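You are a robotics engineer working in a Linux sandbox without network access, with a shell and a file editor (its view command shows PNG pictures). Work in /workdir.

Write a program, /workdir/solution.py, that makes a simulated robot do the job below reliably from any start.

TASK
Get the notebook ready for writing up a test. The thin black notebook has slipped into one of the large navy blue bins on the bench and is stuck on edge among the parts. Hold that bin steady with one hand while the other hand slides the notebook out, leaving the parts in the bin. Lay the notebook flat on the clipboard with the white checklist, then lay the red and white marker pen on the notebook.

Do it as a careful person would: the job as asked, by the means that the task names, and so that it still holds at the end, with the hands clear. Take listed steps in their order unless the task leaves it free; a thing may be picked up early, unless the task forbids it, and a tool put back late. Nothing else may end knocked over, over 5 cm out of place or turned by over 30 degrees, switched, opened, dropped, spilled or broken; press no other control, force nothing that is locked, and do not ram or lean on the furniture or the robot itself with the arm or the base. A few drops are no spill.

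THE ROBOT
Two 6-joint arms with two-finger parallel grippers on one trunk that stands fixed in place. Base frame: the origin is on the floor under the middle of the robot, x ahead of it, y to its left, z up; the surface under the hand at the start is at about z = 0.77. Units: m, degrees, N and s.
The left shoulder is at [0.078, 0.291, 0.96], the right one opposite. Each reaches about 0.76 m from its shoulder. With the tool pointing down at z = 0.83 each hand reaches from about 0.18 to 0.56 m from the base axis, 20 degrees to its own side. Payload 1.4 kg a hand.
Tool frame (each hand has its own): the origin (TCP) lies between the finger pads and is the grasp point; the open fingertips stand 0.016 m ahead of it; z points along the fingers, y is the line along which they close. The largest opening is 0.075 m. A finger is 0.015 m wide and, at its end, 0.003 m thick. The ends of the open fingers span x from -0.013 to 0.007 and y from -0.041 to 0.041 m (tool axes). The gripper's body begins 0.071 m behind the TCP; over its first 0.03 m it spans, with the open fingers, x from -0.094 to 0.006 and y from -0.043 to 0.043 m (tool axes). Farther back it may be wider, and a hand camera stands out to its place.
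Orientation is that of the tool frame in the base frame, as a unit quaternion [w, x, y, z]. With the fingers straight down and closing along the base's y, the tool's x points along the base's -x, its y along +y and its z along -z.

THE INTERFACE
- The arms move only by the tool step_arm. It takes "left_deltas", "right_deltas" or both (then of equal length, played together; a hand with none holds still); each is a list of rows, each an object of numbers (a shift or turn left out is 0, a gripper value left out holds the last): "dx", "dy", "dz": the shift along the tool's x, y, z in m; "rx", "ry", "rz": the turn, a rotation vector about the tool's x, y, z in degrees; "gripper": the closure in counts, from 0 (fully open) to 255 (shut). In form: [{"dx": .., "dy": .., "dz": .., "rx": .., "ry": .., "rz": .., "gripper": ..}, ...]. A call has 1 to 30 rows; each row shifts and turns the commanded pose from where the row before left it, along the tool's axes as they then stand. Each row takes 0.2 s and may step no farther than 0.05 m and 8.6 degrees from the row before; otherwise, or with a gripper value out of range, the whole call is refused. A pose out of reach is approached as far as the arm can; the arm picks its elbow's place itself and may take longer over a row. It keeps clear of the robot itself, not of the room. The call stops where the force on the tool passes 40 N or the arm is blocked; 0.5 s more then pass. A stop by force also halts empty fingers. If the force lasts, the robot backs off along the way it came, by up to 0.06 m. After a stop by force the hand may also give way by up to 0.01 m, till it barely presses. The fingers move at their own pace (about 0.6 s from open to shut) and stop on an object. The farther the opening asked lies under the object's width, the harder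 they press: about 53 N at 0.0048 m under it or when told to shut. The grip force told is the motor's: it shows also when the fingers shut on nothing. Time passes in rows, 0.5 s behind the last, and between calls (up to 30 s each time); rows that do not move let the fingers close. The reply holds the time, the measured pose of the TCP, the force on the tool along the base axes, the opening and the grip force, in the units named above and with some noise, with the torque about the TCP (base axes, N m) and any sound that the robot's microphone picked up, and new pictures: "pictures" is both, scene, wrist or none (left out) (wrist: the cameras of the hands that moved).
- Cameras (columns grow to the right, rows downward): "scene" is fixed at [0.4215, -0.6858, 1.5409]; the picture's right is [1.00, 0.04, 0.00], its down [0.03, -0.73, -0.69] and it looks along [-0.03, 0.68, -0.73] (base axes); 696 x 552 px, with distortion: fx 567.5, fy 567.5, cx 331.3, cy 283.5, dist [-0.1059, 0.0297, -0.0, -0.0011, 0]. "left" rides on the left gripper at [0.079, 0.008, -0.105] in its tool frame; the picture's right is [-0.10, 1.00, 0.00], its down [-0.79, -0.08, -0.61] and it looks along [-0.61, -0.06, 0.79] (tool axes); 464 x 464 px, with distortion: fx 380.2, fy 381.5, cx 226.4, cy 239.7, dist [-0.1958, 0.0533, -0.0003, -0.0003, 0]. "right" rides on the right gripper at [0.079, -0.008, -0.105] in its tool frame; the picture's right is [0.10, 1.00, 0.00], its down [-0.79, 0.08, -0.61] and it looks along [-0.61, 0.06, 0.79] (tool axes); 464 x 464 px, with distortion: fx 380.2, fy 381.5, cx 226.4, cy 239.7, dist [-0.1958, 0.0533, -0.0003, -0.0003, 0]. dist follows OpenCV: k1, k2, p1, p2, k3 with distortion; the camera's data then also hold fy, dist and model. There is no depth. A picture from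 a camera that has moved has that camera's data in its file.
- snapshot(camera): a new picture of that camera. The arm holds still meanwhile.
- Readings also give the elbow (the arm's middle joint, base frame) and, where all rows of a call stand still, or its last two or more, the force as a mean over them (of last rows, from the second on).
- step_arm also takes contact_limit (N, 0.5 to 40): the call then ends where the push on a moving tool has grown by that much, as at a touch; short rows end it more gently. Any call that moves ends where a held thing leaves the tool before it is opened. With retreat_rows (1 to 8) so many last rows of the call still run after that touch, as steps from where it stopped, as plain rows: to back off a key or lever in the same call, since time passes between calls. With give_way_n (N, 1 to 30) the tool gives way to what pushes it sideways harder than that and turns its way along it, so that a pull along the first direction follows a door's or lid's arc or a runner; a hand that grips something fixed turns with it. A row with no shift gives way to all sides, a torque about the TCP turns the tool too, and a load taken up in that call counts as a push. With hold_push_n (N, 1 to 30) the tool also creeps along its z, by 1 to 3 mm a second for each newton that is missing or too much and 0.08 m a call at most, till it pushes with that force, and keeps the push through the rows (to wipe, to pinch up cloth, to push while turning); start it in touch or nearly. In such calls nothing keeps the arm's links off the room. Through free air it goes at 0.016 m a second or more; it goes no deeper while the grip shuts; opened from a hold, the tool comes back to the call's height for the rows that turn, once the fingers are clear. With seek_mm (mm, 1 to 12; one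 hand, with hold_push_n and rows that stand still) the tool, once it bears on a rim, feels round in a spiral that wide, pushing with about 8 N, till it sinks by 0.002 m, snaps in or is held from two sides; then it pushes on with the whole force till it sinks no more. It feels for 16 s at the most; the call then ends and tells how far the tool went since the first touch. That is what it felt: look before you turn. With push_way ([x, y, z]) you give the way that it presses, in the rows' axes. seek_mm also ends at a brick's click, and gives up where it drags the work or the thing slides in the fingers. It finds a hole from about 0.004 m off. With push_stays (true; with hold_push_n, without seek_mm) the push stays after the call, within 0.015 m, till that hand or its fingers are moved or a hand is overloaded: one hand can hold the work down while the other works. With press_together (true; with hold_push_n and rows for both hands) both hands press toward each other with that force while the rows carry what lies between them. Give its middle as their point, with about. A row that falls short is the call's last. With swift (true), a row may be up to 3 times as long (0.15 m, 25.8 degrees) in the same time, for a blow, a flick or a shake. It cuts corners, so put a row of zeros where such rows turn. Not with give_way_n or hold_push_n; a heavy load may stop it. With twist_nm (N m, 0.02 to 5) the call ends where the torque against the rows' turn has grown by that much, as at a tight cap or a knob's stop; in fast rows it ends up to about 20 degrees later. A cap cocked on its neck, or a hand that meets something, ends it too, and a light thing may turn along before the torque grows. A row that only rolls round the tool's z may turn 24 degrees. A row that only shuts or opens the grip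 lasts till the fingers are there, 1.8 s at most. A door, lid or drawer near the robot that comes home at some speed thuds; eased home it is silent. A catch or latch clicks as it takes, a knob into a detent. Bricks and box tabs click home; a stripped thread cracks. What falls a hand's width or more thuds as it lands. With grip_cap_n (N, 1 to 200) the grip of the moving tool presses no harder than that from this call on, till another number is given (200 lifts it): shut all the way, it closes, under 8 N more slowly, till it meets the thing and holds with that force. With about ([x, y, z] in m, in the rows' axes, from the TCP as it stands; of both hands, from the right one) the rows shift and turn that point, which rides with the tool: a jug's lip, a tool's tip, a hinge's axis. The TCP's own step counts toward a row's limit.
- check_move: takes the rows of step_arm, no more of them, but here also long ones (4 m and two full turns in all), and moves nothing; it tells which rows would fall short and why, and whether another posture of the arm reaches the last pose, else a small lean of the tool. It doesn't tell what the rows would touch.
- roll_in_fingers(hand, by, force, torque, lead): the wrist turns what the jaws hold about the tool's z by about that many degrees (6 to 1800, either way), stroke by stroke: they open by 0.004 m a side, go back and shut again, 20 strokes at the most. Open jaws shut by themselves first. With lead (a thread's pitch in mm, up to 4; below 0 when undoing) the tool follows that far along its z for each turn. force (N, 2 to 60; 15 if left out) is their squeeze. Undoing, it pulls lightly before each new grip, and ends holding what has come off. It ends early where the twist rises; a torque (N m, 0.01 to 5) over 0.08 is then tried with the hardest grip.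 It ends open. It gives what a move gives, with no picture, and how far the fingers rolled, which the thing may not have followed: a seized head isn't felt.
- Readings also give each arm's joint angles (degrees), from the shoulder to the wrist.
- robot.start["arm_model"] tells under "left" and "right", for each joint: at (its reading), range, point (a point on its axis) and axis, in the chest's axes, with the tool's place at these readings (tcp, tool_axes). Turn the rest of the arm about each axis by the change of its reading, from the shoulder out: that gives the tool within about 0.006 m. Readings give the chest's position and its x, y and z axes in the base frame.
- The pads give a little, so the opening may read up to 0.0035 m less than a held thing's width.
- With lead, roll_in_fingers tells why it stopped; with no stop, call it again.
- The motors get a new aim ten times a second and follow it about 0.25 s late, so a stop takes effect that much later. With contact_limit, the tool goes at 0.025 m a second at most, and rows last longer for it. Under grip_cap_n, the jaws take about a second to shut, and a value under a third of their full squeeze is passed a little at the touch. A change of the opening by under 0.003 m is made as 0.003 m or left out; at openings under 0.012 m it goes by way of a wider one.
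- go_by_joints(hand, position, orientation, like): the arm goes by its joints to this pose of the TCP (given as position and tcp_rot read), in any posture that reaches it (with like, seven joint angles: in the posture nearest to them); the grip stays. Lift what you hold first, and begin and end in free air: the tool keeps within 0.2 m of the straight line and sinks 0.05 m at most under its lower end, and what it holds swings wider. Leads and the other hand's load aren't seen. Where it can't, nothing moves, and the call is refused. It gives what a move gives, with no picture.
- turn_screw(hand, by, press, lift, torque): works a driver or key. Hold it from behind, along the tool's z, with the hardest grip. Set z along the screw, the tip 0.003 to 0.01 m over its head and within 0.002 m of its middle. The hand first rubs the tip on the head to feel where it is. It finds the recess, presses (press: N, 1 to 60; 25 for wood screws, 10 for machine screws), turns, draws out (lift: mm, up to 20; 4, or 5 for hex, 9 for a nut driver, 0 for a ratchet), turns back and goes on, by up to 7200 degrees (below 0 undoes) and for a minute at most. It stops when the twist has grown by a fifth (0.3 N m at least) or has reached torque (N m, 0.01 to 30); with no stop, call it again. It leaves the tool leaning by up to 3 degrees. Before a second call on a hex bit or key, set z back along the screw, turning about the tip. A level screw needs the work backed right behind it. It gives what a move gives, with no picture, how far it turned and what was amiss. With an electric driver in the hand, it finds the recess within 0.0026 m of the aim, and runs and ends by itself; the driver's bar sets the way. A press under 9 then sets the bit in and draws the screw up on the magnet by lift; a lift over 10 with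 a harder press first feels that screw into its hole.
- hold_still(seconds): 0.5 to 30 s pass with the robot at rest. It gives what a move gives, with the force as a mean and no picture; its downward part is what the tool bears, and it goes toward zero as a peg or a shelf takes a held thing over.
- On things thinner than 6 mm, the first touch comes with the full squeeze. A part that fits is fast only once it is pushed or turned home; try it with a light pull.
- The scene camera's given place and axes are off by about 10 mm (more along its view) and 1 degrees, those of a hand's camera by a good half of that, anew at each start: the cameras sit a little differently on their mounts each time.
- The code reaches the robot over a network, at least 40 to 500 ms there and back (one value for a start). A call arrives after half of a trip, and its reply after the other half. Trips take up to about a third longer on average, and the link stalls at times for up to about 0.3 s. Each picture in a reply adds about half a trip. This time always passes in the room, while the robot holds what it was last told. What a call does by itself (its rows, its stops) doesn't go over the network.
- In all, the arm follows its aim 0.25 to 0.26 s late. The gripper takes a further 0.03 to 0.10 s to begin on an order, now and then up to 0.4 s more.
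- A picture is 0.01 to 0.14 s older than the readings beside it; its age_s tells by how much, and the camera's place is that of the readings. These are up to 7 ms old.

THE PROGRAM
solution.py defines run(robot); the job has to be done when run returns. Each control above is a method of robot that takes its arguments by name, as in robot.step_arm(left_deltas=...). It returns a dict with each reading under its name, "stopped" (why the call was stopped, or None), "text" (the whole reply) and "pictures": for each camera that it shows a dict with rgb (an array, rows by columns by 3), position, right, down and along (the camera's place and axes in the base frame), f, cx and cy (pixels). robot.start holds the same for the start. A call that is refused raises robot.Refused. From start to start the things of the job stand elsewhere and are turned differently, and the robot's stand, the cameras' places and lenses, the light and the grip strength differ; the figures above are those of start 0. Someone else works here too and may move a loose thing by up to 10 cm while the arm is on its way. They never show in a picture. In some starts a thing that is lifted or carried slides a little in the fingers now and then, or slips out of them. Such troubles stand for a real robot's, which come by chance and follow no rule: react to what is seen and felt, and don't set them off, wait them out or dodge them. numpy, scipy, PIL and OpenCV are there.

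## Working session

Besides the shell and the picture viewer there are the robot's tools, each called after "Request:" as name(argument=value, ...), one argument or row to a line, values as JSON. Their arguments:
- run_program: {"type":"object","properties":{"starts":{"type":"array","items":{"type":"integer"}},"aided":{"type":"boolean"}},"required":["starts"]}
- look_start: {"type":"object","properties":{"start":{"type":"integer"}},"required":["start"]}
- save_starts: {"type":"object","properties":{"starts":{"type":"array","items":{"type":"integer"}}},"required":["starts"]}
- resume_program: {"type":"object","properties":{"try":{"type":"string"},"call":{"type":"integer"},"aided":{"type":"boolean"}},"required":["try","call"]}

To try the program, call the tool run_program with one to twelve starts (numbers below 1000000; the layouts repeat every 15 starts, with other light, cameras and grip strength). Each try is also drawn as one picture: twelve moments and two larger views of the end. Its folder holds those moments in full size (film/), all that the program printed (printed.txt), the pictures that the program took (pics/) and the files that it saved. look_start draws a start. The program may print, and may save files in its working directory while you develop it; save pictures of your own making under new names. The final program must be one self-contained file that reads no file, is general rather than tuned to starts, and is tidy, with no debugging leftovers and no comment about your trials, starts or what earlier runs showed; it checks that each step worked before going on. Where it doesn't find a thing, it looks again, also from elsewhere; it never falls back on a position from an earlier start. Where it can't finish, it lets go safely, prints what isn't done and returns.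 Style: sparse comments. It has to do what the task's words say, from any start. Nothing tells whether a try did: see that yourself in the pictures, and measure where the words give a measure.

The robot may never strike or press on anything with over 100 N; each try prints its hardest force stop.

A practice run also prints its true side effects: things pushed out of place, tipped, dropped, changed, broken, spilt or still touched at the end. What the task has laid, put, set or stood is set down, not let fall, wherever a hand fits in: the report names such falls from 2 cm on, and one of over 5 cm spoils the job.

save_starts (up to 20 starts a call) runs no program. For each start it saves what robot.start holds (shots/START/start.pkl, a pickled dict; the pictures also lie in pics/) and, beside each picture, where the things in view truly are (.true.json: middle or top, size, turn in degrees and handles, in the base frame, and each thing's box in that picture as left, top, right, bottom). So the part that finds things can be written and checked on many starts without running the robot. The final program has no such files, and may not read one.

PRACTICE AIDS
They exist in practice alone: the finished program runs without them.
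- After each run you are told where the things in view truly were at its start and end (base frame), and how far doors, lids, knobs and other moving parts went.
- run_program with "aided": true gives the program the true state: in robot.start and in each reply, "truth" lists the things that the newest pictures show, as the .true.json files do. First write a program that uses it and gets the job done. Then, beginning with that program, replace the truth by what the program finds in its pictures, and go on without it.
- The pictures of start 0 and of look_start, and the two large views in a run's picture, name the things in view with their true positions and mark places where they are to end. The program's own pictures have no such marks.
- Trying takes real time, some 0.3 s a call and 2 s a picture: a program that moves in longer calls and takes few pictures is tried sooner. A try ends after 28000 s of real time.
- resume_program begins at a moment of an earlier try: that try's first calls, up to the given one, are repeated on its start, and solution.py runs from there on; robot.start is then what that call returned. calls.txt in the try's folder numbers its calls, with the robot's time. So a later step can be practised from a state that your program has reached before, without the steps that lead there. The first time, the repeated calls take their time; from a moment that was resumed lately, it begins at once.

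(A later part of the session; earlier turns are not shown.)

```bash
cd /workdir; cat src/a_base.py src/b_find.py
```

```text
"""Slides the notebook out of its bin while the other hand holds the bin, lays it on the clipboard and the marker on it.

The bins serve as landmarks: each picture is fitted to their edges, which tells where the camera, and so the hand, truly is.
"""
import copy
import itertools

import cv2
import numpy as np
from scipy.spatial import cKDTree
from scipy.spatial.transform import Rotation

TABLE = 0.77
PAPER = TABLE + 0.0035
BIN_L, BIN_W, BIN_H, BIN_LIP, BIN_SLOPE, BIN_WALL = 0.2, 0.115, 0.1, 0.044, 0.038, 0.003
PART_H = 0.079
BOOK = np.array([0.098, 0.148, 0.011])
MARKER = np.array([0.135, 0.018, 0.018])
OPEN, TIP = 0.075, 0.016
UP = np.array([0.0, 0.0, 1.0])
DEG = np.pi / 180
NONE, NAVY, WHITE, BLACK, UNKNOWN = range(5)
RANDOM = np.random.default_rng(0)


class Trouble(Exception):
    """A step did not work."""


# ---------------------------------------------------------------- geometry

def unit(v):
    v = np.asarray(v, float)
    return v / np.linalg.norm(v, axis=-1, keepdims=True)


def turn(v):
    return Rotation.from_rotvec(v).as_matrix()


def rotvec(R):
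    return Rotation.from_matrix(R).as_rotvec()


def pose(p=(0, 0, 0), R=np.eye(3)):
    T = np.eye(4)
    T[:3, :3], T[:3, 3] = R, p
    return T


def inv(T):
    return pose(-T[:3, :3].T @ T[:3, 3], T[:3, :3].T)


def apply(T, P):
    return np.asarray(P, float) @ T[:3, :3].T + T[:3, 3]


def shifted(T, d):
    return pose(T[:3, 3] + d, T[:3, :3])


def nudge(T, d):
    """T shifted by d[:3] and turned about its own origin by d[3:], both in base axes."""
    return pose(T[:3, 3] + d[:3], turn(d[3:]) @ T[:3, :3])


def offset(T, T0):
    return np.r_[T[:3, 3] - T0[:3, 3], rotvec(T[:3, :3] @ T0[:3, :3].T)]


def lever(r):
    """Maps a nudge at one point to the same nudge at a point r away."""
    return np.block([[np.eye(3), np.cross(np.eye(3), -r)], [np.zeros((3, 3)), np.eye(3)]])


def apart(A, B):
    return np.linalg.norm(A[:3, 3] - B[:3, 3])


def spread(shift, angle):
    return np.diag(np.r_[np.broadcast_to(shift, 3), np.broadcast_to(angle, 3) * DEG] ** 2)


def direction(heading, pitch=0.0):
    return np.array([np.cos(heading) * np.cos(pitch), np.sin(heading) * np.cos(pitch), -np.sin(pitch)])


def heading_of(v):
    return np.arctan2(v[1], v[0])


def angle_about(axis, a, b):
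    return np.arctan2(axis @ np.cross(a, b), a @ b - (a @ axis) * (b @ axis))


def tool_pose(p, z, y):
    z = unit(z)
    y = unit(y - (y @ z) * z)
    return pose(p, np.c_[np.cross(y, z), y, z])


def backed(T, distance):
    return T @ pose((0, 0, -distance))


def flat_pose(x, y, heading, z):
    return pose((x, y, z), turn(heading * UP))


def grid(*axes):
    return np.stack(np.meshgrid(*axes, indexing='ij'), -1).reshape(-1, len(axes))


def box_points(lo, hi, spacing):
    return grid(*[np.linspace(a, b, int(np.ceil((b - a) / spacing)) + 1) for a, b in zip(lo, hi)])


def maximise(score, seeds, sigma, rounds=6, n=500, keep=12):
    """Random search that narrows in on the best seeds."""
    for k in range(rounds + 1):
        values = np.concatenate([score(seeds[i:i + 1000]) for i in range(0, len(seeds), 1000)])
        order = np.argsort(-values)[:keep]
        best, value = seeds[order], values[order[0]]
        seeds = np.vstack([best, best[RANDOM.integers(len(best), size=n)] + 0.62 ** k * sigma * RANDOM.normal(size=(n, len(sigma)))])
    return best[0], value


# ---------------------------------------------------------------- shapes

class Shape:
    """Flat convex faces, each with a colour, and points along their edges."""

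    def __init__(self, faces, spacing):
        self.faces, seen, points, tangents = [], set(), [], []
        for corners, colour in faces:
            f = np.array(corners, float)
            sides = np.roll(f, -1, 0) - f
            normal = np.cross(sides[0], sides[1])
            inward = np.cross(normal, sides)
            self.faces.append((f[0], normal, inward, (f * inward).sum(1), colour))
            for a, side in zip(f, sides):
                key, n = tuple(np.round(2 * a + side, 5)), int(np.linalg.norm(side) / spacing)
                if colour != UNKNOWN and key not in seen:
                    seen.add(key)
                    points += [a + side * (i + 0.5) / n for i in range(n)]
                    tangents += [unit(side)] * n
        self.points, self.tangents = np.array(points), np.array(tangents)


def box_faces(lo, hi, colour):
    return [([np.roll([end[k], (lo, hi)[i][(k + 1) % 3], (lo, hi)[j][(k + 2) % 3]], k)
              for i, j in ((0, 0), (1, 0), (1, 1), (0, 1))], colour) for k in range(3) for end in (lo, hi)]


def bin_shape():
    """Origin under the middle of the bin, x from its low front to its back."""
    l, w, t, foot = BIN_L / 2, BIN_W / 2, BIN_WALL, 0.003
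    side = [(-l, foot), (l, foot), (l, BIN_H), (BIN_SLOPE - l, BIN_H), (-l, BIN_LIP)]
    faces = [([(x, y, z) for x, z in side], NAVY) for y in (-w, t - w, w - t, w)]
    faces += [([(a[0], y, a[1]), (b[0], y, b[1]), (b[0], y + t, b[1]), (a[0], y + t, a[1])], NAVY)
              for y in (-w, w - t) for a, b in (side[2:4], side[3:5])]
    faces += box_faces((-l, -w, foot), (t - l, w, BIN_LIP), NAVY) + box_faces((l - t, -w, foot), (l, w, BIN_H), NAVY)
    faces.append(([(-l, -w, 0.004), (l, -w, 0.004), (l, w, 0.004), (-l, w, 0.004)], UNKNOWN))
    faces.append(([(-l - 5e-4, y, z) for y, z in ((-0.029, 0.008), (0.029, 0.008), (0.029, 0.035), (-0.029, 0.035))], WHITE))
    return Shape(faces, 0.006)


def book_shape():
    x, y, z = BOOK / 2
    pages = z - 0.0008
    return Shape(box_faces((-x, -y, pages), (x, y, z), BLACK) + box_faces((-x, -y, -z), (x, y, -pages), BLACK)
                 + box_faces((-x, -y, -pages), (x, y, pages), WHITE)[:4], 0.006)


BIN_SHAPE, BOOK_SHAPE = bin_shape(), book_shape()
BOOK_POINTS = box_points(-BOOK / 2, BOOK / 2, 0.015)
BALL = 0.045 * unit(grid(*[[-1, -0.4, 0.4, 1]] * 3))[::3]
# A finger's outline as the hand camera sees it, y counted from its pad.
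FINGER = np.array([[-0.0533, 0, -0.05], [-0.016, 0, 0.006], [-0.004, 0, TIP], [0.0037, 0.002, TIP],
                   [0.006, 0.006, -0.0165], [0.006, 0.018, -0.045]])


def hand_parts(width):
    """Points that fill the two fingers, the body, the wrist and the camera, in the tool frame."""
    sections = zip((TIP, 0.006, -0.005, -0.0165, -0.03, -0.045, -0.06), (0.002, 0.003, 0.0045, 0.006, 0.012, 0.018, 0.022))
    finger = np.vstack([box_points((min(-0.004, 0.85 * z - 0.02 * (z < TIP)), 0, z), (0.006, thick, z), 0.008)
                        for z, thick in sections]) + [0, width / 2, 0]
    return [finger, finger * [1, -1, 1], box_points((-0.094, -0.05, -0.1), (0.006, 0.05, -0.068), 0.02),
            box_points((-0.08, -0.033, -0.22), (-0.012, 0.033, -0.1), 0.025),
            box_points((-0.012, -0.014, -0.14), (0.112, 0.014, -0.108), 0.02)]


class Thing:
    """A shape at pose T; cov is how far it may be from there."""

    def __init__(self, shape, T, cov):
        self.shape, self.T, self.cov = shape, T, cov


def cast(things, origin, rays):
    """Depth and colour of what each ray meets first."""
    depth, colour = np.full(len(rays), 9.0), np.full(len(rays), NONE)
    for thing in things:
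        o, d = apply(inv(thing.T), origin), rays @ thing.T[:3, :3]
        for corner, normal, inward, bounds, c in thing.shape.faces:
            t = (corner - o) @ normal / (d @ normal + 1e-15)
            hit = ((o + d * t[:, None]) @ inward.T >= bounds).all(1) & (t > 0) & (t < depth)
            depth[hit], colour[hit] = t[hit], c
    return depth, colour


def bin_clearance(T, P, fill=BIN_H):
    """Rough distance of points from a bin that is filled to this height."""
    x, y, z = np.moveaxis(apply(inv(T), P), -1, 0)
    rise = unit([BIN_H - BIN_LIP, BIN_SLOPE])
    outside = np.maximum(np.abs(x) - BIN_L / 2, np.abs(y) - BIN_W / 2)
    hull = np.max([outside, z - BIN_H, rise[1] * (z - BIN_LIP) - rise[0] * (x + BIN_L / 2)], 0)
    return np.maximum(hull, np.minimum(-outside - BIN_WALL, z - fill))


def trunk_clearance(P):
    """Distance of points from the beam that carries the arms and from the shoulders on it."""
    shoulders = np.hypot(P[:, 0] - 0.06, np.abs(P[:, 1]) - 0.3) - 0.06
    return np.minimum(np.maximum(P[:, 0] - 0.148, P[:, 2] - 0.868), np.minimum(shoulders, P[:, 0] - 0.03))


def book_clearance(T, P):
    return (np.abs(apply(inv(T), P)) - BOOK / 2).max(-1)


# ---------------------------------------------------------------- pictures

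def sample(image, uv):
    shape = uv.shape[:-1]
    flat = np.clip(uv.reshape(-1, 2), -5, 5000).astype(np.float32)
    flat = np.vstack([flat, np.zeros((1024 - len(flat) % 1024, 2), np.float32)]).reshape(-1, 1024, 2)
    out = cv2.remap(image, flat, None, cv2.INTER_LINEAR)
    return out.reshape(-1, *image.shape[2:])[:int(np.prod(shape))].reshape(*shape, *image.shape[2:])


class View:
    """A picture with its camera's pose T, the doubt about it, and the pixels that the robot leaves free."""

    def __init__(self, pic):
        self.T = pose(pic['position'], turn(rotvec(np.c_[pic['right'], pic['down'], pic['along']])))
        self.cov = spread(0.012, 1.2)
        self.f = np.array([pic['f'], pic.get('fy', pic['f'])])
        self.c = np.array([pic['cx'], pic['cy']])
        self.dist = np.array(pic.get('dist', np.zeros(5)), float)
        self.rgb = cv2.GaussianBlur(pic['rgb'].astype(np.float32), (0, 0), 0.7)
        r, g, b = cv2.split(self.rgb)
        self.blue = np.clip((b - g - 0.7 * np.abs(g - r)) / (b + 15) / 0.6, 0, 1)
        self.navy = np.minimum(2 * self.blue, 1)
        self.red = np.clip((r - np.maximum(g, b) - np.abs(g - b)) / (r + 15) / 0.5, 0, 1)
        self.light = np.log(np.minimum(r, g) + 25)
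        self.channels = np.dstack([self.light, self.navy, self.blue])
        self.free = np.zeros(r.shape, np.float32)
        self.free[3:-3, 3:-3] = 1

    def pixel(self, Q):
        z = np.maximum(Q[..., 2], 1e-3)
        x, y = np.clip(Q[..., 0] / z, -1.2, 1.2), np.clip(Q[..., 1] / z, -1.2, 1.2)
        k1, k2, p1, p2, k3 = self.dist
        r2 = x * x + y * y
        k = 1 + r2 * (k1 + r2 * (k2 + r2 * k3))
        return self.c + self.f * np.stack([x * k + 2 * p1 * x * y + p2 * (r2 + 2 * x * x),
                                           y * k + 2 * p2 * x * y + p1 * (r2 + 2 * y * y)], -1)

    def project(self, P):
        return self.pixel(apply(inv(self.T), P))

    def rays(self, uv):
        uv = np.asarray(uv, float)
        q = np.concatenate([(uv - self.c) / self.f, np.ones_like(uv[..., :1])], -1)
        for _ in range(12):
            q[..., :2] += (uv - self.pixel(q)) / self.f
        return unit(q) @ self.T[:3, :3].T

    def on_level(self, uv, z):
        d = self.rays(uv)
        return self.T[:3, 3] + d * (z - self.T[2, 3]) / np.minimum(d[..., 2:], -1e-3)

    def sees(self, P):
        return sample(self.free, self.project(P)) > 0.99

    def block(self, P, margin):
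        Q = apply(inv(self.T), P)
        Q = Q[(Q[:, 2] > 0.02) & (np.abs(Q[:, :2]).max(1) < 1.2 * Q[:, 2])]
        if len(Q):
            hull = cv2.convexHull(self.pixel(Q).astype(np.int32))
            cv2.fillConvexPoly(self.free, hull, 0)
            cv2.polylines(self.free, [hull], True, 0, 2 * margin)

    def normals(self, P, tangents):
        return unit(self.project(P + 1e-3 * tangents) - self.project(P) + 1e-9)[:, ::-1] * [1, -1]

    def slopes(self, P, normals):
        """Pixels along the normals for each metre that the points move."""
        uv = self.project(P)
        return np.stack([((self.project(P + 1e-5 * e) - uv) * normals).sum(1) / 1e-5 for e in np.eye(3)], 1)

    def match(self, P, normals, channel, reach):
        """How far along each normal the picture's edge lies, and whether there is one."""
        steps = np.arange(-reach - 1.5, reach + 1.6, 0.5)
        at = self.project(P)[:, None] + steps[:, None] * normals[:, None]
        profile = sample(self.channels, at)[np.arange(len(P)), :, channel]
        free = sample(self.free, at) > 0.99
        rise = (profile[:, 4:] - profile[:, :-4]) * (free[:, 4:] & free[:, :-4])
        steps, i = steps[2:-2], np.arange(len(P))
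        k = (np.minimum(rise, 0.5 + 0.1 * rise) * np.exp(-0.5 * (steps / reach) ** 2)).argmax(1)
        for _ in range(4):
            k = np.clip(k, 1, len(steps) - 2)
            a, b, c = rise[i, k - 1], rise[i, k], rise[i, k + 1]
            peak, k = steps[k], k + np.argmax([a, b, c], 0) - 1
        return peak + np.clip(0.25 * (a - c) / (a - 2 * b + c - 1e-9), -0.5, 0.5), (b > 0.15) & (b >= a) & (b >= c)


def visible_edges(view, things):
    """Edge points that part two colours: owner, point, and the pixel normal along which which channel rises."""
    owner = np.concatenate([np.full(len(t.shape.points), i) for i, t in enumerate(things)])
    P = np.vstack([apply(t.T, t.shape.points) for t in things])
    D = np.vstack([t.shape.tangents @ t.T[:3, :3].T for t in things])
    keep = view.sees(P) & (np.linalg.norm(np.cross(unit(P - view.T[:3, 3]), D), axis=1) > 0.3)
    owner, P, normals = owner[keep], P[keep], view.normals(P[keep], D[keep])
    uv = view.project(P)
    depth, colour = cast(things, view.T[:3, 3], view.rays(np.vstack([uv + 0.2 * normals, uv - 0.2 * normals])))
    a, b = colour.reshape(2, -1)
    by_navy = (a == NAVY) | (b == NAVY)
    keep = (a != b) & (a != UNKNOWN) & (b != UNKNOWN) & (by_navy | (a == BLACK) | (b == BLACK))
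    keep &= np.abs(depth.reshape(2, -1).min(0) - np.linalg.norm(P - view.T[:3, 3], axis=1)) < 0.004
    normals = normals * np.where(np.where(by_navy, a == NAVY, b == BLACK), 1, -1)[:, None]
    channel = by_navy * np.where((a == BLACK) | (b == BLACK), 2, 1)
    return owner[keep], P[keep], normals[keep], channel[keep]


def robust_step(J, miss, found, reach, info, pull):
    d = np.zeros(J.shape[1])
    for _ in range(5):
        w = found / (1 + ((miss - J @ d) / (0.3 * reach)) ** 2) / 2.0 ** 2
        H = J.T @ (J * w[:, None]) + info
        d = np.linalg.solve(H, J.T @ (w * miss) - info @ pull)
    return d, H


def adjust(views, things, reaches=(8, 6, 4, 3, 2, 2), priors=None):
    """Fits cameras and things together to the pictures' edges; gives the doubt that remains about each."""
    nodes = views + things
    priors = priors or [n.T for n in nodes]
    info = np.zeros((6 * len(nodes), 6 * len(nodes)))
    for i, n in enumerate(nodes):
        info[6 * i:6 * i + 6, 6 * i:6 * i + 6] = np.linalg.inv(n.cov)
    centres = lambda owner: np.array([t.T[:3, 3] for t in things])[owner]
    for reach in reaches:
        rows = []
        for i, view in enumerate(views):
            owner, P, normals, channel = visible_edges(view, things)
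            slope = view.slopes(P, normals)
            J = np.zeros((len(P), len(nodes), 6))
            J[:, i] = -np.hstack([slope, np.cross(P - view.T[:3, 3], slope)])
            J[np.arange(len(P)), len(views) + owner] = np.hstack([slope, np.cross(P - centres(owner), slope)])
            rows.append((J.reshape(len(P), len(info)), *view.match(P, normals, channel, reach)))
< truncated lines 363-364 >
...     d, H = robust_step(*map(np.concatenate, zip(*rows)), reach, info, pull)
        for n, step in zip(nodes, d.reshape(-1, 6)):
            n.T = nudge(n.T, step)
    cov = np.linalg.inv(H)
    return [cov[6 * i:6 * i + 6, 6 * i:6 * i + 6] for i in range(len(nodes))]


def agreement(view, things, only=None):
    """The share of the expected edge points that the picture shows, and their number."""
    owner, P, normals, channel = visible_edges(view, things)
    miss, found = view.match(P, normals, channel, 3)
    good = (found & (np.abs(miss) < 2))[slice(None) if only is None else owner == things.index(only)]
    return good.sum() / max(len(good), 1), len(good)


def align(view, things):
    """Moves the camera, within its doubt, until the things' edges roughly fall on the picture's."""
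    _, P, normals, channel = visible_edges(view, things)
    pick = np.linspace(0, len(P) - 1, min(len(P), 250)).astype(int)
    weight = np.hstack([normals * (channel > 0)[:, None], normals * (channel == 0)[:, None]])[pick]
    fields = []
    for image in (view.navy, view.light):
        g = np.dstack(np.gradient(cv2.GaussianBlur(image, (0, 0), 1.5))[::-1])
        fields.append(cv2.GaussianBlur(g / (np.linalg.norm(g, axis=2, keepdims=True) + 0.03) * view.free[..., None], (0, 0), 2.5))
    fields, root = np.dstack(fields).astype(np.float32), np.linalg.cholesky(view.cov)

    def score(x):
        d = x @ root.T
        Q = (P[pick] - view.T[:3, 3] - d[:, None, :3]) @ (turn(d[:, 3:]) @ view.T[:3, :3])
        return (sample(fields, view.pixel(Q)) * weight).sum(2).mean(1) - 0.002 * (x ** 2).sum(1)

    seeds = np.vstack([np.zeros(6), 1.3 * RANDOM.normal(size=(3000, 6))])
    view.T = nudge(view.T, root @ maximise(score, seeds, np.full(6, 0.6))[0])


def fit_mount(view, mount, brightest):
    """The camera's place on the hand, from the outline of the open fingers; None if they do not stand out."""
    outline = [((a + (b - a) * (i + 0.5) / n + [0, OPEN / 2, 0]) * [1, side, 1], unit(b - a) * [side, 1, side])
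               for a, b, n in zip(FINGER, FINGER[1:], (14, 6, 3, 10, 10)) for side in (1, -1) for i in range(n)]
    P, D = map(np.array, zip(*outline))
    view = copy.copy(view)
    view.T, view.channels, view.free = mount, np.dstack([brightest / 100] * 3), np.ones_like(brightest)
    for reach in (45, 30, 20, 12, 6, 4, 2):
        normals = view.normals(P, D)
        slope = view.slopes(P, normals)
        miss, found = view.match(P, normals, 0, reach)
        J = -np.hstack([slope, np.cross(P - view.T[:3, 3], slope)])
        view.T = nudge(view.T, robust_step(J, miss, found, reach, np.linalg.inv(spread(0.005, 0.4)), offset(view.T, mount))[0])
    return view.T if np.mean(found & (np.abs(miss) < 1.5)) > 0.55 else None


# ---------------------------------------------------------------- finding things

class Plan:
    """The bench seen from straight above, at height z."""
    CORNER, CELL, SIZE = np.array([0.1, -0.6]), 0.0015, (800, 560)

    def __init__(self, view, z):
        cells = np.dstack(np.meshgrid(*map(np.arange, self.SIZE[::-1])))
        self.view, self.uv = view, view.project(np.dstack([self.place(cells), np.full(self.SIZE, z)]))
        self.free = (self.of(view.free) > 0.99).astype(np.float32)

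    def of(self, image):
        return sample(image, self.uv)

    def place(self, cells):
        return self.CORNER + self.CELL * np.asarray(cells)

    def layers(self, blur, *images):
        return cv2.GaussianBlur((np.dstack([*images, self.free]) * self.free[..., None]).astype(np.float32), (0, 0), blur)

    def under(self, layers, poses, points, least=0.6):
        """Each layer's mean under the visible points of a pattern, for many poses (x, y, heading); less if few are visible."""
        z = (poses[:, 0] + 1j * poses[:, 1])[:, None] + np.exp(1j * poses[:, 2:3]) * (points[:, 0] + 1j * points[:, 1])
        means = sample(layers, (np.dstack([z.real, z.imag]) - self.CORNER) / self.CELL).mean(1)
        return means[:, :-1] / np.maximum(means[:, -1:], least)

    def seeds(self, mask, anchor, n):
        """Random poses that put the pattern's anchor point on the mask."""
        cells = np.argwhere(mask)[:, ::-1]
        heading = RANDOM.uniform(-np.pi, np.pi, n)
        arm = np.exp(1j * heading) * complex(*anchor)
        return np.c_[self.place(cells[RANDOM.integers(len(cells), size=n)]) - np.c_[arm.real, arm.imag], heading]


def disc(size):
    return cv2.getStructuringElement(cv2.MORPH_ELLIPSE, (size, size))


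def frame(lo, hi, gap):
    """Points along a line that runs round a rectangle at this distance."""
    points = box_points(lo - gap, hi + gap, 0.007)
    return points[((points < lo - 0.99 * gap) | (points > hi + 0.99 * gap)).any(1)]


def find_row(view):
    """Middle, direction away from the robot, and length of the row of navy bins."""
    plan = Plan(view, TABLE + 0.06)
    blue = plan.of(view.blue) * plan.free
    mask = cv2.morphologyEx((blue > max(0.4, 0.72 * np.percentile(blue, 98))).astype(np.uint8), cv2.MORPH_OPEN, disc(5))
    n, labels, stats, _ = cv2.connectedComponentsWithStats(cv2.morphologyEx(mask, cv2.MORPH_CLOSE, disc(25)))
    if n < 2 or stats[1:, 4].max() * plan.CELL ** 2 < 0.01:
        return None
    points = plan.place(np.argwhere(labels == 1 + stats[1:, 4].argmax())[:, ::-1])
    middle, size, angle = cv2.minAreaRect(points.astype(np.float32))
    away = direction(angle * DEG + (np.pi / 2 if size[0] > size[1] else 0))
    return np.r_[middle, TABLE], away * np.sign(away[:2] @ middle), max(size)


def find_bins(view):
    """Likely poses of the navy bins whose white front label is wholly in view; a bin may come twice."""
    for level in (0.35, 0.1):
        other = cv2.morphologyEx((view.navy < level).astype(np.uint8), cv2.MORPH_OPEN, disc(5))
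        _, labels, stats, _ = cv2.connectedComponentsWithStats(other, connectivity=4)
        for k in np.flatnonzero((stats[:, 4] > 120) & (stats[:, 4] < 15000)):
            mask = (labels == k).astype(np.uint8)
            ring = cv2.dilate(mask, disc(7)) > mask
            contour = max(cv2.findContours(mask, cv2.RETR_EXTERNAL, cv2.CHAIN_APPROX_NONE)[0], key=len)
            if view.free[ring].min() < 1 or cv2.contourArea(contour) < 0.85 * cv2.contourArea(cv2.convexHull(contour)):
                continue
            outline = view.on_level(contour[:, 0], TABLE + 0.0215)
            middle, size, angle = cv2.minAreaRect(outline[:, :2].astype(np.float32))
            away = direction(angle * DEG + (np.pi / 2 if size[0] > size[1] else 0))
            facing = away[:2] @ unit(middle - view.T[:2, 3])
            lighter = np.median(view.light[mask > 0]) - np.median(view.light[ring])
            if 0.045 < max(size) < 0.085 and min(size) < 0.06 and lighter > 0.2 and abs(facing) > 0.4:
                away *= np.sign(facing)
                yield flat_pose(*(middle + away[:2] * BIN_L / 2), heading_of(away), TABLE)


def book_evidence(view, R, centre, hidden):
    """How well white page edges and an outline against navy fit the picture, for many poses of the notebook."""
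    def look(local):
        P = centre[:, None] + local @ np.swapaxes(R, 1, 2)
        uv = view.project(P)
        seen = (sample(view.free, uv) > 0.99) & (np.linalg.norm(P - view.T[:3, 3], axis=2) < sample(hidden, uv / 4) + 0.01)
        return (*np.moveaxis(sample(view.channels, uv), -1, 0), seen)

    eye = np.einsum('nij,ni->nj', R, view.T[:3, 3] - centre)
    face, total = np.sign(eye[:, None, 2:]) * UP * BOOK[2] / 2, np.zeros(len(R))
    for axis, side in itertools.product((0, 1), (1, -1)):
        line, out = np.zeros((round(BOOK[1 - axis] / 0.009), 3)), 0.005 * side * np.eye(3)[axis]
        line[:, axis], line[:, 1 - axis] = side * BOOK[axis] / 2, np.linspace(-0.47, 0.47, len(line)) * BOOK[1 - axis]
        (light, navy, _, seen), (above, *_), (below, *_) = (look(line + [0, 0, z]) for z in (0, 0.0075, -0.0075))
        ridge = np.clip(light - above, -0.3, 0.5) + np.clip(light - below, -0.3, 0.5) - 0.3 - navy
        shown = np.clip(4 * (side * eye[:, axis] - BOOK[axis] / 2) / np.linalg.norm(eye, axis=1), 0, 1)
        (_, _, outer, _), (_, _, inner, inside) = look(line + face + out), look(line + face - out)
        total += (ridge * seen).sum(1) * shown + (np.clip(outer - inner, -0.3, 0.3) * inside).sum(1) * (1 - shown)
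    _, _, blue, seen = look(box_points(-BOOK * [0.44, 0.46, 0], BOOK * [0.44, 0.46, 0], 0.022))
    return total - (np.clip(3 * blue - 1.5, 0, 1) * seen).sum(1) * np.sqrt(np.abs(unit(eye)[:, 2]))


def find_book_in(box, views, bins, tries=1):
    """The likeliest pose of a notebook that stands on this bin's floor, and the evidence for it."""
    hidden = []
    for view in views:
        h, w = view.free.shape
        depth, colour = cast(bins, view.T[:3, 3], view.rays(4 * grid(np.arange(h // 4), np.arange(w // 4))[:, ::-1]))
        hidden.append(depth.reshape(h // 4, w // 4).astype(np.float32))
    corners = grid(*np.c_[-BOOK, BOOK] / 2)

    def place(x):
        R = turn(x[:, 2:3] * UP) @ turn(x[:, 3:4] * [0, 1, 0]) @ turn(x[:, 4:5] * [1, 0, 0]) @ turn(-np.pi / 2 * UP)
        reach = corners @ np.swapaxes(R, 1, 2)
        centre = np.c_[x[:, :2], x[:, 5] + 0.004 - reach[..., 2].min(1)]
        return R, centre, centre[:, None] + reach

    def poking(x):
        P = place(x)[2]
        return np.maximum(np.abs(P[..., :2]) - [BIN_L / 2, BIN_W / 2], 0).sum(2).clip(0, np.maximum(
            np.where(P[..., 0] < -BIN_L / 2, BIN_LIP, BIN_H) - P[..., 2], 0)).max(1) + np.abs(x[:, 5] - 0.008).clip(0.008) - 0.008

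    def score(x):
        R, centre, _ = place(x)
        return sum(book_evidence(v, box.T[:3, :3] @ R, apply(box.T, centre), h) for v, h in zip(views, hidden)) - 1000 * poking(x)

    def search():
        seeds = RANDOM.uniform([-0.06, -0.05, -0.25, -1.2, -1.57, 0], [0.04, 0.05, 0.25, 1.2, 1.57, 0.012], (30000, 6))
        return maximise(score, seeds[poking(seeds) < 0.004][:5000], np.array([0.012, 0.006, 0.08, 0.12, 0.12, 0.004]), 7, 700, 20)

    x, value = max((search() for _ in range(tries)), key=lambda found: found[1])
    R, centre, _ = place(x[None])
    return box.T @ pose(centre[0], R[0]), value / len(views)


def find_flat_book(view):
    """Pose of a black notebook that lies on something light, or None."""
    plan = Plan(view, PAPER + BOOK[2])
    dark = np.clip((np.percentile(view.light, 90) - plan.of(view.light) - 0.7) / 0.25, -1, 1)
    red = plan.of(view.red)
    plain = 1 - np.maximum(np.clip(3 * plan.of(view.blue) - 1, 0, 1), red)
    maps = plan.layers(1.5, np.minimum(dark, 2 * plain - 1) * (1 - red), dark * plain)
    half = BOOK[:2] / 2
    inside = box_points(0.005 - half, half - 0.005, 0.008)
    inside = inside[(np.abs(inside) > half - 0.016).any(1)]
    around = box_points(-0.008 - half, half + 0.008, 0.007)
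    around = around[(np.abs(around) > half + 0.002).any(1)]
    core = cv2.erode((maps[..., 0] > 0.5).astype(np.uint8), disc(15))
    if not core.any():
        return None
    score = lambda x: plan.under(maps, x, inside)[:, 0] - plan.under(maps, x, around)[:, 1]
    x, value = maximise(score, plan.seeds(cv2.dilate(core, disc(41)), (0, 0), 12000), np.array([0.012, 0.012, 0.2]))
    T = flat_pose(*x, PAPER + BOOK[2] / 2)
    return T if value > 1.5 and view.sees(apply(T, BOOK_POINTS)).mean() > 0.8 else None


def find_held_book(view, T):
    """Pose of a notebook that is in the same plane as T, or None."""
    view, level = copy.copy(view), flat_pose(0.5, 0, 0, PAPER + BOOK[2] / 2) @ inv(T)
    view.T, view.free = level @ view.T, view.with_loads
    seen = find_flat_book(view)
    if seen is None:
        return None
    return max((inv(level) @ seen @ pose(R=turn(a * UP)) for a in (0, np.pi)), key=lambda P: P[:3, 0] @ T[:3, 0])


def find_clipboard(view):
    """Pose of the clipboard (y toward its clip) from the checklist's rows, its title and the clip, or None."""
    view, book = copy.deepcopy(view), find_flat_book(view)
    if book is not None:
        view.block(apply(book, BOOK_POINTS), 6)
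    plan = Plan(view, PAPER)
    light, white = plan.of(view.light), np.percentile(view.light, 90)
    ground = cv2.morphologyEx(light, cv2.MORPH_CLOSE, disc(7))
    paper = cv2.erode(((ground > white - 0.55) * plan.free * (plan.of(view.red) < 0.5)).astype(np.uint8), disc(5))
    ink = np.clip((ground - light - 0.03) / 0.08, 0, 1) * paper
    solid = np.clip((white - ground - 0.4) / 0.3, 0, 1)
    rows = 0.074 - 0.01555 * np.arange(14)
    text = grid([-0.085, -0.079, -0.067, -0.06, -0.053, -0.046, -0.039], rows)
    gaps = np.vstack([grid([-0.082, -0.067, -0.056, -0.045], rows - 0.0078), grid([-0.094, 0.015, 0.04, 0.07], rows)])
    title, clip = (np.array([-0.083, 0.098]), np.array([0.003, 0.104])), (np.array([-0.04, 0.125]), np.array([0.042, 0.144]))
    parts = ((text, [0.6, -0.1]), (gaps, [-0.6, -0.2]), (box_points(*title, 0.006), [0.4, -0.1]), (frame(*title, 0.008), [-0.4, -0.1]),
             (box_points(*clip, 0.01), [0, 0.3]), (frame(*clip, 0.013), [0, -0.3]))
    if ink.sum() < 150:
        return None

    def scorer(blur):
        maps = plan.layers(blur, ink, solid)
        return lambda x: sum(plan.under(maps, x, points, 0.4) @ weights for points, weights in parts)

    seeds = np.vstack([plan.seeds(ink > 0.5, anchor, 4000) for anchor in ((-0.055, 0), np.mean(title, 0))])
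    rough = maximise(scorer(2.5), seeds, np.array([0.012, 0.012, 0.12]))[0]
    shifts = np.arange(-6, 7)[:, None] * 0.01555 / 2 * np.r_[-np.sin(rough[2]), np.cos(rough[2]), 0]
    seeds = (rough + shifts[:, None] + RANDOM.normal(size=(1, 150, 3)) * [0.003, 0.003, 0.04]).reshape(-1, 3)
    x, value = maximise(scorer(0.8), seeds, np.array([0.002, 0.002, 0.02]), 4)
    return flat_pose(*x, PAPER) if value > 0.5 else None


def find_marker(view, level=TABLE):
    """Pose of the marker (x toward its cap) if it lies on this level, or None."""
    z = level + MARKER[2] / 2
    plan = Plan(view, z)
    red = plan.of(view.red) * plan.free
    pale = np.clip((plan.of(view.light) - np.percentile(view.light, 90) + 0.9) / 0.3, 0, 1)
    end = MARKER[0] / 2
    cap, tail = box_points((end - 0.044, -0.005), (end - 0.003, 0.005), 0.004), box_points((0.002 - end, -0.004), (0.008 - end, 0.004), 0.003)
    barrel = box_points((0.018 - end, -0.003), (end - 0.056, 0.003), 0.006)
    around = box_points((-end - 0.008, -0.016), (end + 0.008, 0.016), 0.004)
    around = around[(np.abs(around) > [end + 0.003, 0.013]).any(1)]
    if (red > 0.7).sum() < 60:
        return None
    maps = plan.layers(1.5, red, pale)
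    parts = ((cap, [1, 0]), (tail, [1, 0]), (barrel, [-1, 1]), (around, [-1, 0]))
    marks = lambda x: [plan.under(maps, x, points, 1) @ weights for points, weights in parts]
    x, _ = maximise(lambda x: np.dot([1.5, 1, 0.7, 3], marks(x)), plan.seeds(red > 0.7, (end - 0.024, 0), 6000), np.array([0.005, 0.005, 0.08]))
    return flat_pose(*x, z) if (np.ravel(marks(x[None])) > [0.6, 0.35, 0.45, -0.25]).all() else None
```

```bash
cd /workdir; cat src/c_hand.py src/d_map.py
```

```text
# ---------------------------------------------------------------- arms

class Arm:
    JOINTS = [0, 1, 3, 4, 5, 6]
    MARGINS = np.array([[0, 0, 33, 0, 8, 0], [0, 0, 22, 0, 8, 0]])
    MASSES = np.array([1.47, 0.98, 0.46, 0.4, 0.7])

    def __init__(self, start, name):
        model, chest = start['arm_model'][name], pose(start['chest position'], np.array(start['chest axes']).T)
        self.home, self.range = (np.array(model[key])[self.JOINTS] * DEG for key in ('at', 'range'))
        self.points = apply(chest, model['point'])[self.JOINTS]
        self.axes = unit(np.array(model['axis'])[self.JOINTS] @ chest[:3, :3].T)
        self.tool = pose(apply(chest, model['tcp']), turn(rotvec(chest[:3, :3] @ np.array(model['tool_axes']).T)))

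    def state(self, q):
        """The tool's pose and Jacobian, and each joint's place and link rotation."""
        T, links = np.eye(4), []
        for R, p in zip(turn(self.axes * (q - self.home)[:, None]), self.points):
            T = T @ pose(p - R @ p, R)
            links.append(T)
        links, T = np.array(links), T @ self.tool
        turns = links[:, :3, :3]
        points, axes = np.einsum('nij,nj->ni', turns, self.points) + links[:, :3, 3], np.einsum('nij,nj->ni', turns, self.axes)
        return T, np.hstack([np.cross(axes, T[:3, 3] - points), axes]).T, points, turns

    def solve(self, goal):
        """Joint angles for this reading of the tool, whatever their limits; the elbow is straight if it is too far."""
        base, shoulder, elbow, wrist, bend, roll = self.points
        yaw_axis, pitch_axis, _, _, bend_axis, roll_axis = self.axes
        centre = roll + (bend - roll) @ roll_axis * roll_axis
        move = goal @ inv(self.tool)
        yaw = angle_about(yaw_axis, centre - base, apply(move, centre) - base)
        move = pose(base) @ pose(R=turn(-yaw * yaw_axis)) @ pose(-base) @ move
        pointing = move[:3, :3] @ roll_axis
        bent = np.arcsin(pitch_axis @ pointing) - np.arcsin(pitch_axis @ roll_axis)
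        bent *= np.sign(np.cross(bend_axis, roll_axis) @ pitch_axis)
        pitch = angle_about(pitch_axis, turn(bent * bend_axis) @ roll_axis, pointing)
        rolled = rotvec((turn(pitch * pitch_axis) @ turn(bent * bend_axis)).T @ move[:3, :3]) @ roll_axis
        span = apply(move, centre) + turn(pitch * pitch_axis) @ (wrist - centre) - shoulder
        upper, fore = elbow - shoulder, wrist - elbow
        cosine = (span @ span - upper @ upper - fore @ fore) / (2 * np.linalg.norm(upper) * np.linalg.norm(fore))
        fold = np.arccos(np.clip(cosine, -1, 1)) - angle_about(pitch_axis, upper, fore)
        lift = angle_about(pitch_axis, upper + turn(fold * pitch_axis) @ fore, span)
        return (self.home + [yaw, lift, fold, pitch - lift - fold, bent, rolled] + np.pi) % (2 * np.pi) - np.pi

    def ease(self, q):
        """Degrees left to the nearest joint limit, to a stretched or folded elbow or to a folded wrist."""
        return ((np.array([q - self.range[:, 0], self.range[:, 1] - q])) / DEG - self.MARGINS).min()

    def error_basis(self, q):
        """Ways in which the true tool may differ from its reading, each at its usual size."""
        T, J, points, turns = self.state(q)
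        joints = np.vstack([points, T[:3, 3]])
        centres = (joints[[1, 2, 3, 4, 5]] + joints[[2, 3, 3, 4, 6]]) / 2
        load = np.array([np.cross(self.MASSES[max(j - 1, 0):] @ (centres[max(j - 1, 0):] - points[j]), -9.81 * UP) @ J[3:, j]
                         for j in range(6)])
        columns = [J * np.repeat([0.0094, 0.035], 3), J * load * np.repeat([0.0005, 0.004], 3),
                   J * np.tanh(load / 0.15) * 0.008, J * np.sin(q) * 0.02, J * np.cos(q) * 0.02]
        sizes = [(0.008, 0.01)] + [(0.0015, 0.001)] * 5 + [(0.006, 0.01)]
        for at, R, size in zip(joints, [np.eye(3), *turns], sizes):
            columns.append(lever(T[:3, 3] - at) @ np.kron(np.diag(size), R))
        return np.hstack(columns)


class Hand:
    """Moves a tool to true poses, learning from its camera how the readings err."""
    PLAY = np.array([0.13, 0.6, 0.35, 0.2, 0.22, 0.25]) * DEG
    LOCAL = np.diag(np.repeat([0.002, 0.006], 3))

    def __init__(self, robot, name):
        self.robot, self.name, self.side = robot, name, 1 if name == 'left' else -1
        self.arm = Arm(robot.start, name)
        self.note(robot.start)
        self.command, self.slack, self.anchor = self.read, np.zeros(6), self.q
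        first = View(robot.start['pictures'][name])
        self.mount = self.nominal = inv(self.read) @ first.T
        self.brightest, self.calibrated = first.rgb.mean(2), False
        self.mean = np.zeros(self.basis(self.q).shape[1])
        self.doubt = np.eye(len(self.mean))
        self.load = self.held = None

    def note(self, reply):
        w, x, y, z = reply[self.name + '_tcp_rot']
        self.read = pose(reply[self.name + '_position'], Rotation.from_quat([x, y, z, w]).as_matrix())
        self.q = self.arm.solve(self.read)
        self.width = reply[self.name + '_grip_width']

    def nearness(self, q):
        return np.exp(-((q - self.anchor) ** 2).sum() / 0.5)

    def basis(self, q):
        return np.hstack([self.arm.error_basis(q), self.LOCAL * self.nearness(q)])

    def pose_at(self, q):
        return nudge(self.arm.state(q)[0], self.basis(q) @ self.mean) @ self.nominal @ inv(self.mount)

    @property
    def pose(self):
        return self.pose_at(self.q)

    def reading(self, T):
        """How the tool will read when it truly is at T."""
        return self.arm.state(self.reach(T))[0]

    def joints(self, T):
        """Joint angles that put the true tool at T, or None."""
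        T = T @ self.mount @ inv(self.nominal)
        q = self.arm.solve(T)
        for _ in range(3):
            if self.arm.ease(q) > -40:
                q = self.arm.solve(nudge(T, -self.basis(q) @ self.mean))
        return q if ((q > self.arm.range[:, 0]) & (q < self.arm.range[:, 1])).all() else None

    def ease(self, *poses):
        least = 90
        for q in map(self.joints, poses):
            if q is None:
                return -90
            least = min(least, self.arm.ease(q))
        return least

    def joint_error(self, q):
        J = self.arm.state(q)[1]
        return J.T @ np.linalg.solve(J @ J.T + 2e-4 * np.eye(6), self.basis(q) @ self.mean)

    def call(self, rows, **options):
        reply = self.robot.step_arm(**{self.name + '_deltas': rows}, **options)
        self.note(reply)
        if reply['stopped'] or 'out of reach' in reply['text']:
            self.command, self.slack = self.read, np.zeros(6)
            raise Trouble(f"the {self.name} arm was stopped: {reply['stopped'] or 'out of reach'}")

    def rows_to(self, T):
        rows = []
        while True:
            step = inv(self.command) @ T
            step = np.r_[step[:3, 3], rotvec(step[:3, :3]) / DEG]
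            share = min(1, 0.045 / (np.linalg.norm(step[:3]) + 1e-9), 8 / (np.linalg.norm(step[3:]) + 1e-9))
            rows.append(dict(zip(('dx', 'dy', 'dz', 'rx', 'ry', 'rz'), map(float, share * step))))
            self.command = self.command @ pose(share * step[:3], turn(share * step[3:] * DEG))
            if share == 1:
                return rows

    def follow(self, goal, pace):
        """Goes by the joints to goal, leading each by the lag that friction gives it, and slowly where the error changes."""
        start, travel = self.q, goal - self.q
        lead = self.arm.solve(self.command) - start - self.PLAY * self.slack
        if np.abs(lead).max() > 5 * DEG:
            self.command, self.slack, lead = self.read, np.zeros(6), np.zeros(6)
        length = sum(np.abs(self.arm.state(start + s * travel)[1] @ travel) for s in (0.2, 0.5, 0.8)) / 3
        drift = np.abs(self.joint_error(goal) - self.joint_error(start)).max()
        n = int(max(np.linalg.norm(length[:3]) / pace, 0.25 * np.linalg.norm(length[3:]) / pace, drift / (0.5 * DEG))) + 1
        rows = []
        for i in range(1, n + 1):
            self.slack = np.clip(self.slack + travel / n / (0.25 * DEG), -1, 1)
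            q = np.clip(start + travel * i / n + lead + self.PLAY * self.slack, *(self.arm.range + [DEG, -DEG]).T)
            rows += self.rows_to(self.arm.state(q)[0])
        for i in range(0, len(rows), 30):
            self.call(rows[i:i + 30])

    def reach(self, T):
        q = self.joints(T)
        if q is None:
            raise Trouble(f'the {self.name} hand cannot reach {T[:3, 3].round(3)}')
        return q

    def slide(self, T, stride=0.02, pace=0.008, give=0.012):
        """Goes straight to T, correcting itself after each stride."""
        start = self.pose
        way = offset(T, start)
        n = int(max(np.linalg.norm(way[:3]), 0.12 * np.linalg.norm(way[3:])) / stride) + 1
        for i in range(1, n + 1):
            goal = nudge(start, way * i / n)
            self.follow(self.reach(goal), pace)
            if apart(goal, self.pose) > give:
                raise Trouble(f'the {self.name} hand is held up')

    def settle(self, T, tries=4):
        for _ in range(tries):
            miss = offset(T, self.pose)
            if np.linalg.norm(miss[:3]) < 0.0012 and np.linalg.norm(miss[3:]) < 0.8 * DEG:
                break
            self.follow(self.reach(T), 0.008)

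    def open(self, width=OPEN, rows=1):
        steps = np.linspace(self.width, width, rows + 1)[1:]
        self.load = None
        self.call([{'gripper': round(255 * (1 - np.clip(w, 0, OPEN) / OPEN))} for w in steps] + [{}])

    def shut(self, force):
        self.call([{'gripper': 255}, {}, {}], grip_cap_n=force)

    def holds(self):
        """Whether the jaws still stand as far apart as their load is thick."""
        if self.load is not None and abs(self.width - self.load[2]) > 0.006:
            self.load = None
        return self.load is not None

    def load_points(self):
        return np.zeros((0, 3)) if self.load is None else apply(self.held, box_points(-self.load / 2, self.load / 2, 0.015))

    def outline(self, width=None):
        """Points of the hand and of what it holds, in the tool frame."""
        return np.vstack(hand_parts(self.width if width is None else width) + [self.load_points()])

    def limbs(self, q, T):
        """Points round the forearm and the wrist when the tool is at T."""
        read, _, joints, _ = self.arm.state(q)
        centres = np.vstack([np.linspace(joints[2], joints[3], 5), joints[4]])
        return (apply(T @ inv(read), centres)[:, None] + BALL).reshape(-1, 3)

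    def mask_self(self, view):
        finger = np.vstack([FINGER, [[0.006, 0.024, -0.071], [-0.08, 0, -0.071]]]) + [0, self.width / 2, 0]
        tool, margin = view.T @ inv(self.mount), 4 if self.calibrated else 22
        for side in (1, -1):
            view.block(apply(tool, finger * [1, side, 1]), margin)
        slide = view.project(apply(tool, grid([0.007], np.linspace(-0.06, 0.06, 9), [-0.063]))) - [0, margin]
        cv2.fillPoly(view.free, [np.vstack([slide, slide[::-1] + [0, 500]]).astype(np.int32)], 0)

    def mask_in(self, view, margin):
        """Blanks this arm out of another camera's picture."""
        for part in hand_parts(self.width):
            view.block(apply(self.pose, part), margin)
        joints = self.arm.state(self.q)[2]
        for a, b in zip(joints[1:], joints[2:]):
            view.block(np.vstack([a + 1.2 * BALL, b + 1.2 * BALL]), margin)

    def picture(self):
        """A new view from this hand, placed as well as is known so far."""
        self.call([{}] * 5)
        near = self.nearness(self.q)
        self.mean[-6:] *= near
        self.doubt[-6:] *= near
        self.doubt[:, -6:] *= near
        self.doubt[-6:, -6:] += (1 - near ** 2 + 0.1) * np.eye(6)
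        self.anchor = self.q
        view = View(self.robot.snapshot(camera=self.name)['pictures'][self.name])
        if not self.calibrated and self.width > OPEN - 0.001:
            self.brightest = np.maximum(self.brightest, view.rgb.mean(2))
            mount = fit_mount(view, self.nominal, self.brightest)
            self.mount, self.calibrated = (self.nominal, False) if mount is None else (mount, True)
        view.T = self.pose @ self.mount
        view.basis = lever(view.T[:3, 3] - self.read[:3, 3]) @ self.basis(self.q)
        view.cov = view.basis @ self.doubt @ view.basis.T
        self.mask_self(view)
        return view

    def learn(self, view, expected, cov):
        gain = self.doubt @ view.basis.T @ np.linalg.inv(view.cov)
        self.mean += gain @ offset(view.T, expected)
        self.doubt += gain @ (cov - view.cov) @ gain.T
        view.cov = cov


# ---------------------------------------------------------------- looking round

class Bench:
    """What is known of the bench, and the looks that keep it up to date."""
    FIRM, SHIFTY, LOOSE = (spread([s, s, 0.0003], [0.1, 0.1, a]) for s, a in ((0.0007, 0.3), (0.004, 2), (0.02, 6)))
    PARKED = np.array([-30, -15, 110, 70, 90, 0]) * DEG

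    def __init__(self, robot):
        self.robot = robot
        self.hands = [Hand(robot, 'left'), Hand(robot, 'right')]
        self.bins, self.views = [], []
        self.row = self.box = self.book = self.flat = None

    def other(self, hand):
        return self.hands[hand is self.hands[0]]

    def nearer(self, point):
        return self.hands[int(point[1] < 0.02)]

    def things(self):
        return self.bins + [thing for thing in (self.book, self.flat) if thing]

    def room(self, P, fill=BIN_H):
        """Least distance of the points from the bins."""
        return min((bin_clearance(b.T, P, fill).min(initial=1) for b in self.bins), default=1.0)

    def gauge(self, hand, near, floor=0.07):
        """A function of the joints: the arm's distance from the bins, the rest of the robot and a level over the bench."""
        other, outline, load = self.other(hand), hand.outline()[::2], hand.load_points()
        theirs = cKDTree(np.vstack([apply(other.pose, other.outline()), other.limbs(other.q, other.pose)]))
        fix = inv(hand.arm.state(near)[0]) @ hand.pose_at(near)

        def gap(q):
            read = hand.arm.state(q)[0]
            T = read @ fix
            P = np.vstack([apply(T, outline), hand.limbs(q, T)])
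            gaps = [self.room(P), self.room(apply(T, load) * [1, 1, 0] + TABLE * UP), P[:, 2].min() - TABLE - floor,
                    theirs.query(P, distance_upper_bound=0.08)[0].min() - 0.025, trunk_clearance(apply(read, outline)).min() + 0.01]
            gaps += [book_clearance(self.book.T, P).min()] if self.book else []
            return min(gaps + ([0.05 - ((P - self.row[0]) @ self.row[1]).max()] if self.row else []))
        return gap

    def travel(self, hand, goal, pace=0.03, floor=0.07):
        """Goes to these joint angles, with a detour if the direct way passes low or close to anything."""
        gap, s = self.gauge(hand, goal, floor), np.linspace(0, 1, 17)
        length = apart(hand.pose_at(goal), hand.pose)
        need = np.minimum(np.minimum(gap(hand.q) + 0.25 * length * s, gap(goal) + 0.25 * length * (1 - s)), 0.035)

        def score(via):
            path = np.vstack([np.linspace(hand.q, via, 9), np.linspace(via, goal, 9)[1:]])
            return min(0, min(gap(q) - n for q, n in zip(path, need)) + 0.004) - 0.004 * np.linalg.norm(via - middle)

        middle = via = (hand.q + goal) / 2
        best = score(via)
        for k in range(150):
            if best > -0.004:
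                break
            trial = via + (0.06 if k < 40 else 0.15) * RANDOM.normal(size=6)
            value = score(trial) if hand.arm.ease(trial) > min(3, hand.arm.ease(middle)) else -1
            via, best = (trial, value) if value > best else (via, best)
        if best < -0.025:
            raise Trouble(f'the {hand.name} hand has no clear way')
        for q in [goal] if via is middle else [via, goal]:
            hand.follow(q, pace)

    def park(self, hand):
        """Takes an empty hand out of the way."""
        if not hand.holds() and np.abs(hand.q - self.PARKED).max() > 8 * DEG:
            self.travel(hand, self.PARKED)

    def register(self, view, expected, new=None):
        """Fits the view to the bins and notes what it shows of them; gives the camera's remaining doubt, or None."""
        known = self.things() + ([new] if new else [])
        things, start = [copy.copy(t) for t in known], view.T
        if not things or len(visible_edges(view, things)[0]) < (40 if self.bins else 100):
            return None
        if not (new and self.bins):
            align(view, things)
        covs = adjust([view], things, (12, 8, 6, 4, 3, 2, 2), [expected] + [t.T for t in things])
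        if any(share < 0.6 or count < 30 for share, count in (agreement(view, things), agreement(view, things, new and things[-1]))):
            view.T = start
            return None
        for thing, fitted, cov in zip(known, things, covs[1:]):
            thing.T = fitted.T
            thing.cov = cov + (spread(0.0015, 1) if thing is self.book else 0.2 * self.FIRM) if self.bins else self.FIRM
        return covs[0]

    def look(self, hand, again=True):
        view = hand.picture()
        self.other(hand).mask_in(view, 12)
        view.with_loads = view.free.copy()
        for h in self.hands:
            view.block(apply(h.pose, h.load_points()), 12)
        expected = view.T
        cov = self.register(view, expected)
        for T in find_bins(view) if cov is not None or not self.bins else ():
            new = Thing(BIN_SHAPE, T, self.LOOSE)
            if all(apart(T, b.T) > 0.8 * BIN_W for b in self.bins) and self.register(view, expected, new) is not None:
                self.bins.append(new)
                cov = self.register(view, expected)
        view.sure = cov is not None
        if view.sure:
            hand.learn(view, expected, cov)
        elif again and self.bins and agreement(view, self.things())[1] >= 40:
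            hand.doubt += 0.3 * np.eye(len(hand.doubt))
            return self.look(hand, False)
        return view

    def peer(self, hand, point, pitch, distance, heading=None):
        """Looks at a point with the tool at about this pitch; None if the arm cannot."""
        heading = heading_of(self.row[1]) if heading is None else heading
        for lean, scale in itertools.product((0, 10, 20, 30), (1, 0.85, 1.2)):
            spot = hand.nominal[:3, 3] + scale * distance * np.array([-0.39, 0, 0.92])
            q = hand.joints(tool_pose(point, direction(heading, (pitch - lean) * DEG), direction(heading + np.pi / 2)) @ pose(-spot))
            if q is not None and hand.arm.ease(q) > 4 and hand.pose_at(q)[2, 3] > TABLE + 0.15:
                self.park(self.other(hand))
                if self.gauge(hand, q)(q) > 0.02:
                    self.travel(hand, q)
                    return self.look(hand)

    def scene(self):
        for hand in self.hands:
            self.park(hand)
        view = View(self.robot.snapshot(camera='scene')['pictures']['scene'])
        for hand in self.hands:
            hand.mask_in(view, 8)
        return view

    def find_the_row(self):
        self.row = find_row(self.scene())
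        for hand, swing in itertools.product(self.hands, (30, 60)):
            if not self.row:
                self.park(self.other(hand))
                self.travel(hand, self.PARKED + np.array([swing, 10, -20, 0, 0, 0]) * DEG)
                self.row = find_row(hand.picture())
        if not self.row:
            raise Trouble('no navy bins are in view')

    def row_point(self, depth, place, height):
        middle, away, _ = self.row
        return middle + depth * away + place * np.cross(UP, away) + height * UP

    def map_bins(self):
        """Looks along the row from its middle to both ends, each view overlapping the last."""
        self.bins, self.views = [], []
        self.box = self.book = self.flat = None
        self.find_the_row()

        def adds_bins(place, distance, depth=-0.06):
            point, before = self.row_point(depth, place, 0.04), len(self.bins)
            self.views.append(self.peer(self.nearer(point), point, 70, distance))
            return len(self.bins) > before

        if not any(adds_bins(place, 0.34, depth) for place in (0, 0.07, -0.07) for depth in (-0.06, -0.14, 0.01)):
            raise Trouble('no navy bin could be made out')
        first, (middle, _, length) = self.bins[0].T, self.row
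        self.row = apply(first, apply(inv(first), middle) * [0, 1, 0]), first[:3, 0], length
        outmost = lambda side: max(side * (b.T[:3, 3] - middle) @ first[:3, 1] for b in self.bins)
        for side in (-1, 1):
            while adds_bins(side * (outmost(side) + 0.08), 0.34) or (
                    outmost(side) < length / 2 - BIN_W and adds_bins(side * (outmost(side) + 0.11), 0.4)):
                pass

    def scan(self, finder, near, hand=None):
        """Looks over the strip of bench before the bins, nearest places first, until the finder finds its thing."""
        for depth in (-0.2, -0.3):
            points = [self.row_point(depth, place, 0) for place in np.arange(-0.4, 0.5, 0.2)]
            for point in sorted(points, key=lambda p: np.linalg.norm(p - near)):
                view = self.peer(hand or self.nearer(point), point, 85, 0.34)
                T = finder(view) if view else None
                if T is not None:
                    return T

    def search_bins(self):
        """Finds the bin with the notebook in it and the notebook's pose."""
        def inspect(box, tries=1):
            rim = apply(box.T, box_points((-0.08, -0.05, 0.08), (0.04, 0.05, 0.08), 0.02))
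            views = [v for v in self.views if v and v.sure and v.sees(rim).mean() > 0.6]
            return (*find_book_in(box, views, self.bins, tries), views) if views else (None, 3, views)

        for box in sorted(self.bins, key=lambda b: -inspect(b)[1]):
            inside = apply(box.T, (-0.04, 0, 0.06))
            for swing in (0, 35, -25):
                self.views.append(self.peer(self.nearer(inside), inside, 70, 0.27, heading_of(box.T[:, 0]) + swing * DEG))
                if not swing and inspect(box, 2)[1] < 5:
                    break
            else:
                T, _, views = inspect(box, 3)
                book = Thing(BOOK_SHAPE, T, spread(0.01, 5))
                book.cov = adjust(views, [copy.copy(b) for b in self.bins] + [book])[-1] + spread(0.002, 1.5)
                if np.mean([agreement(v, self.bins + [book], book)[0] for v in views]) > 0.55:
                    self.box, self.book = box, book
                    return True
        return False
```

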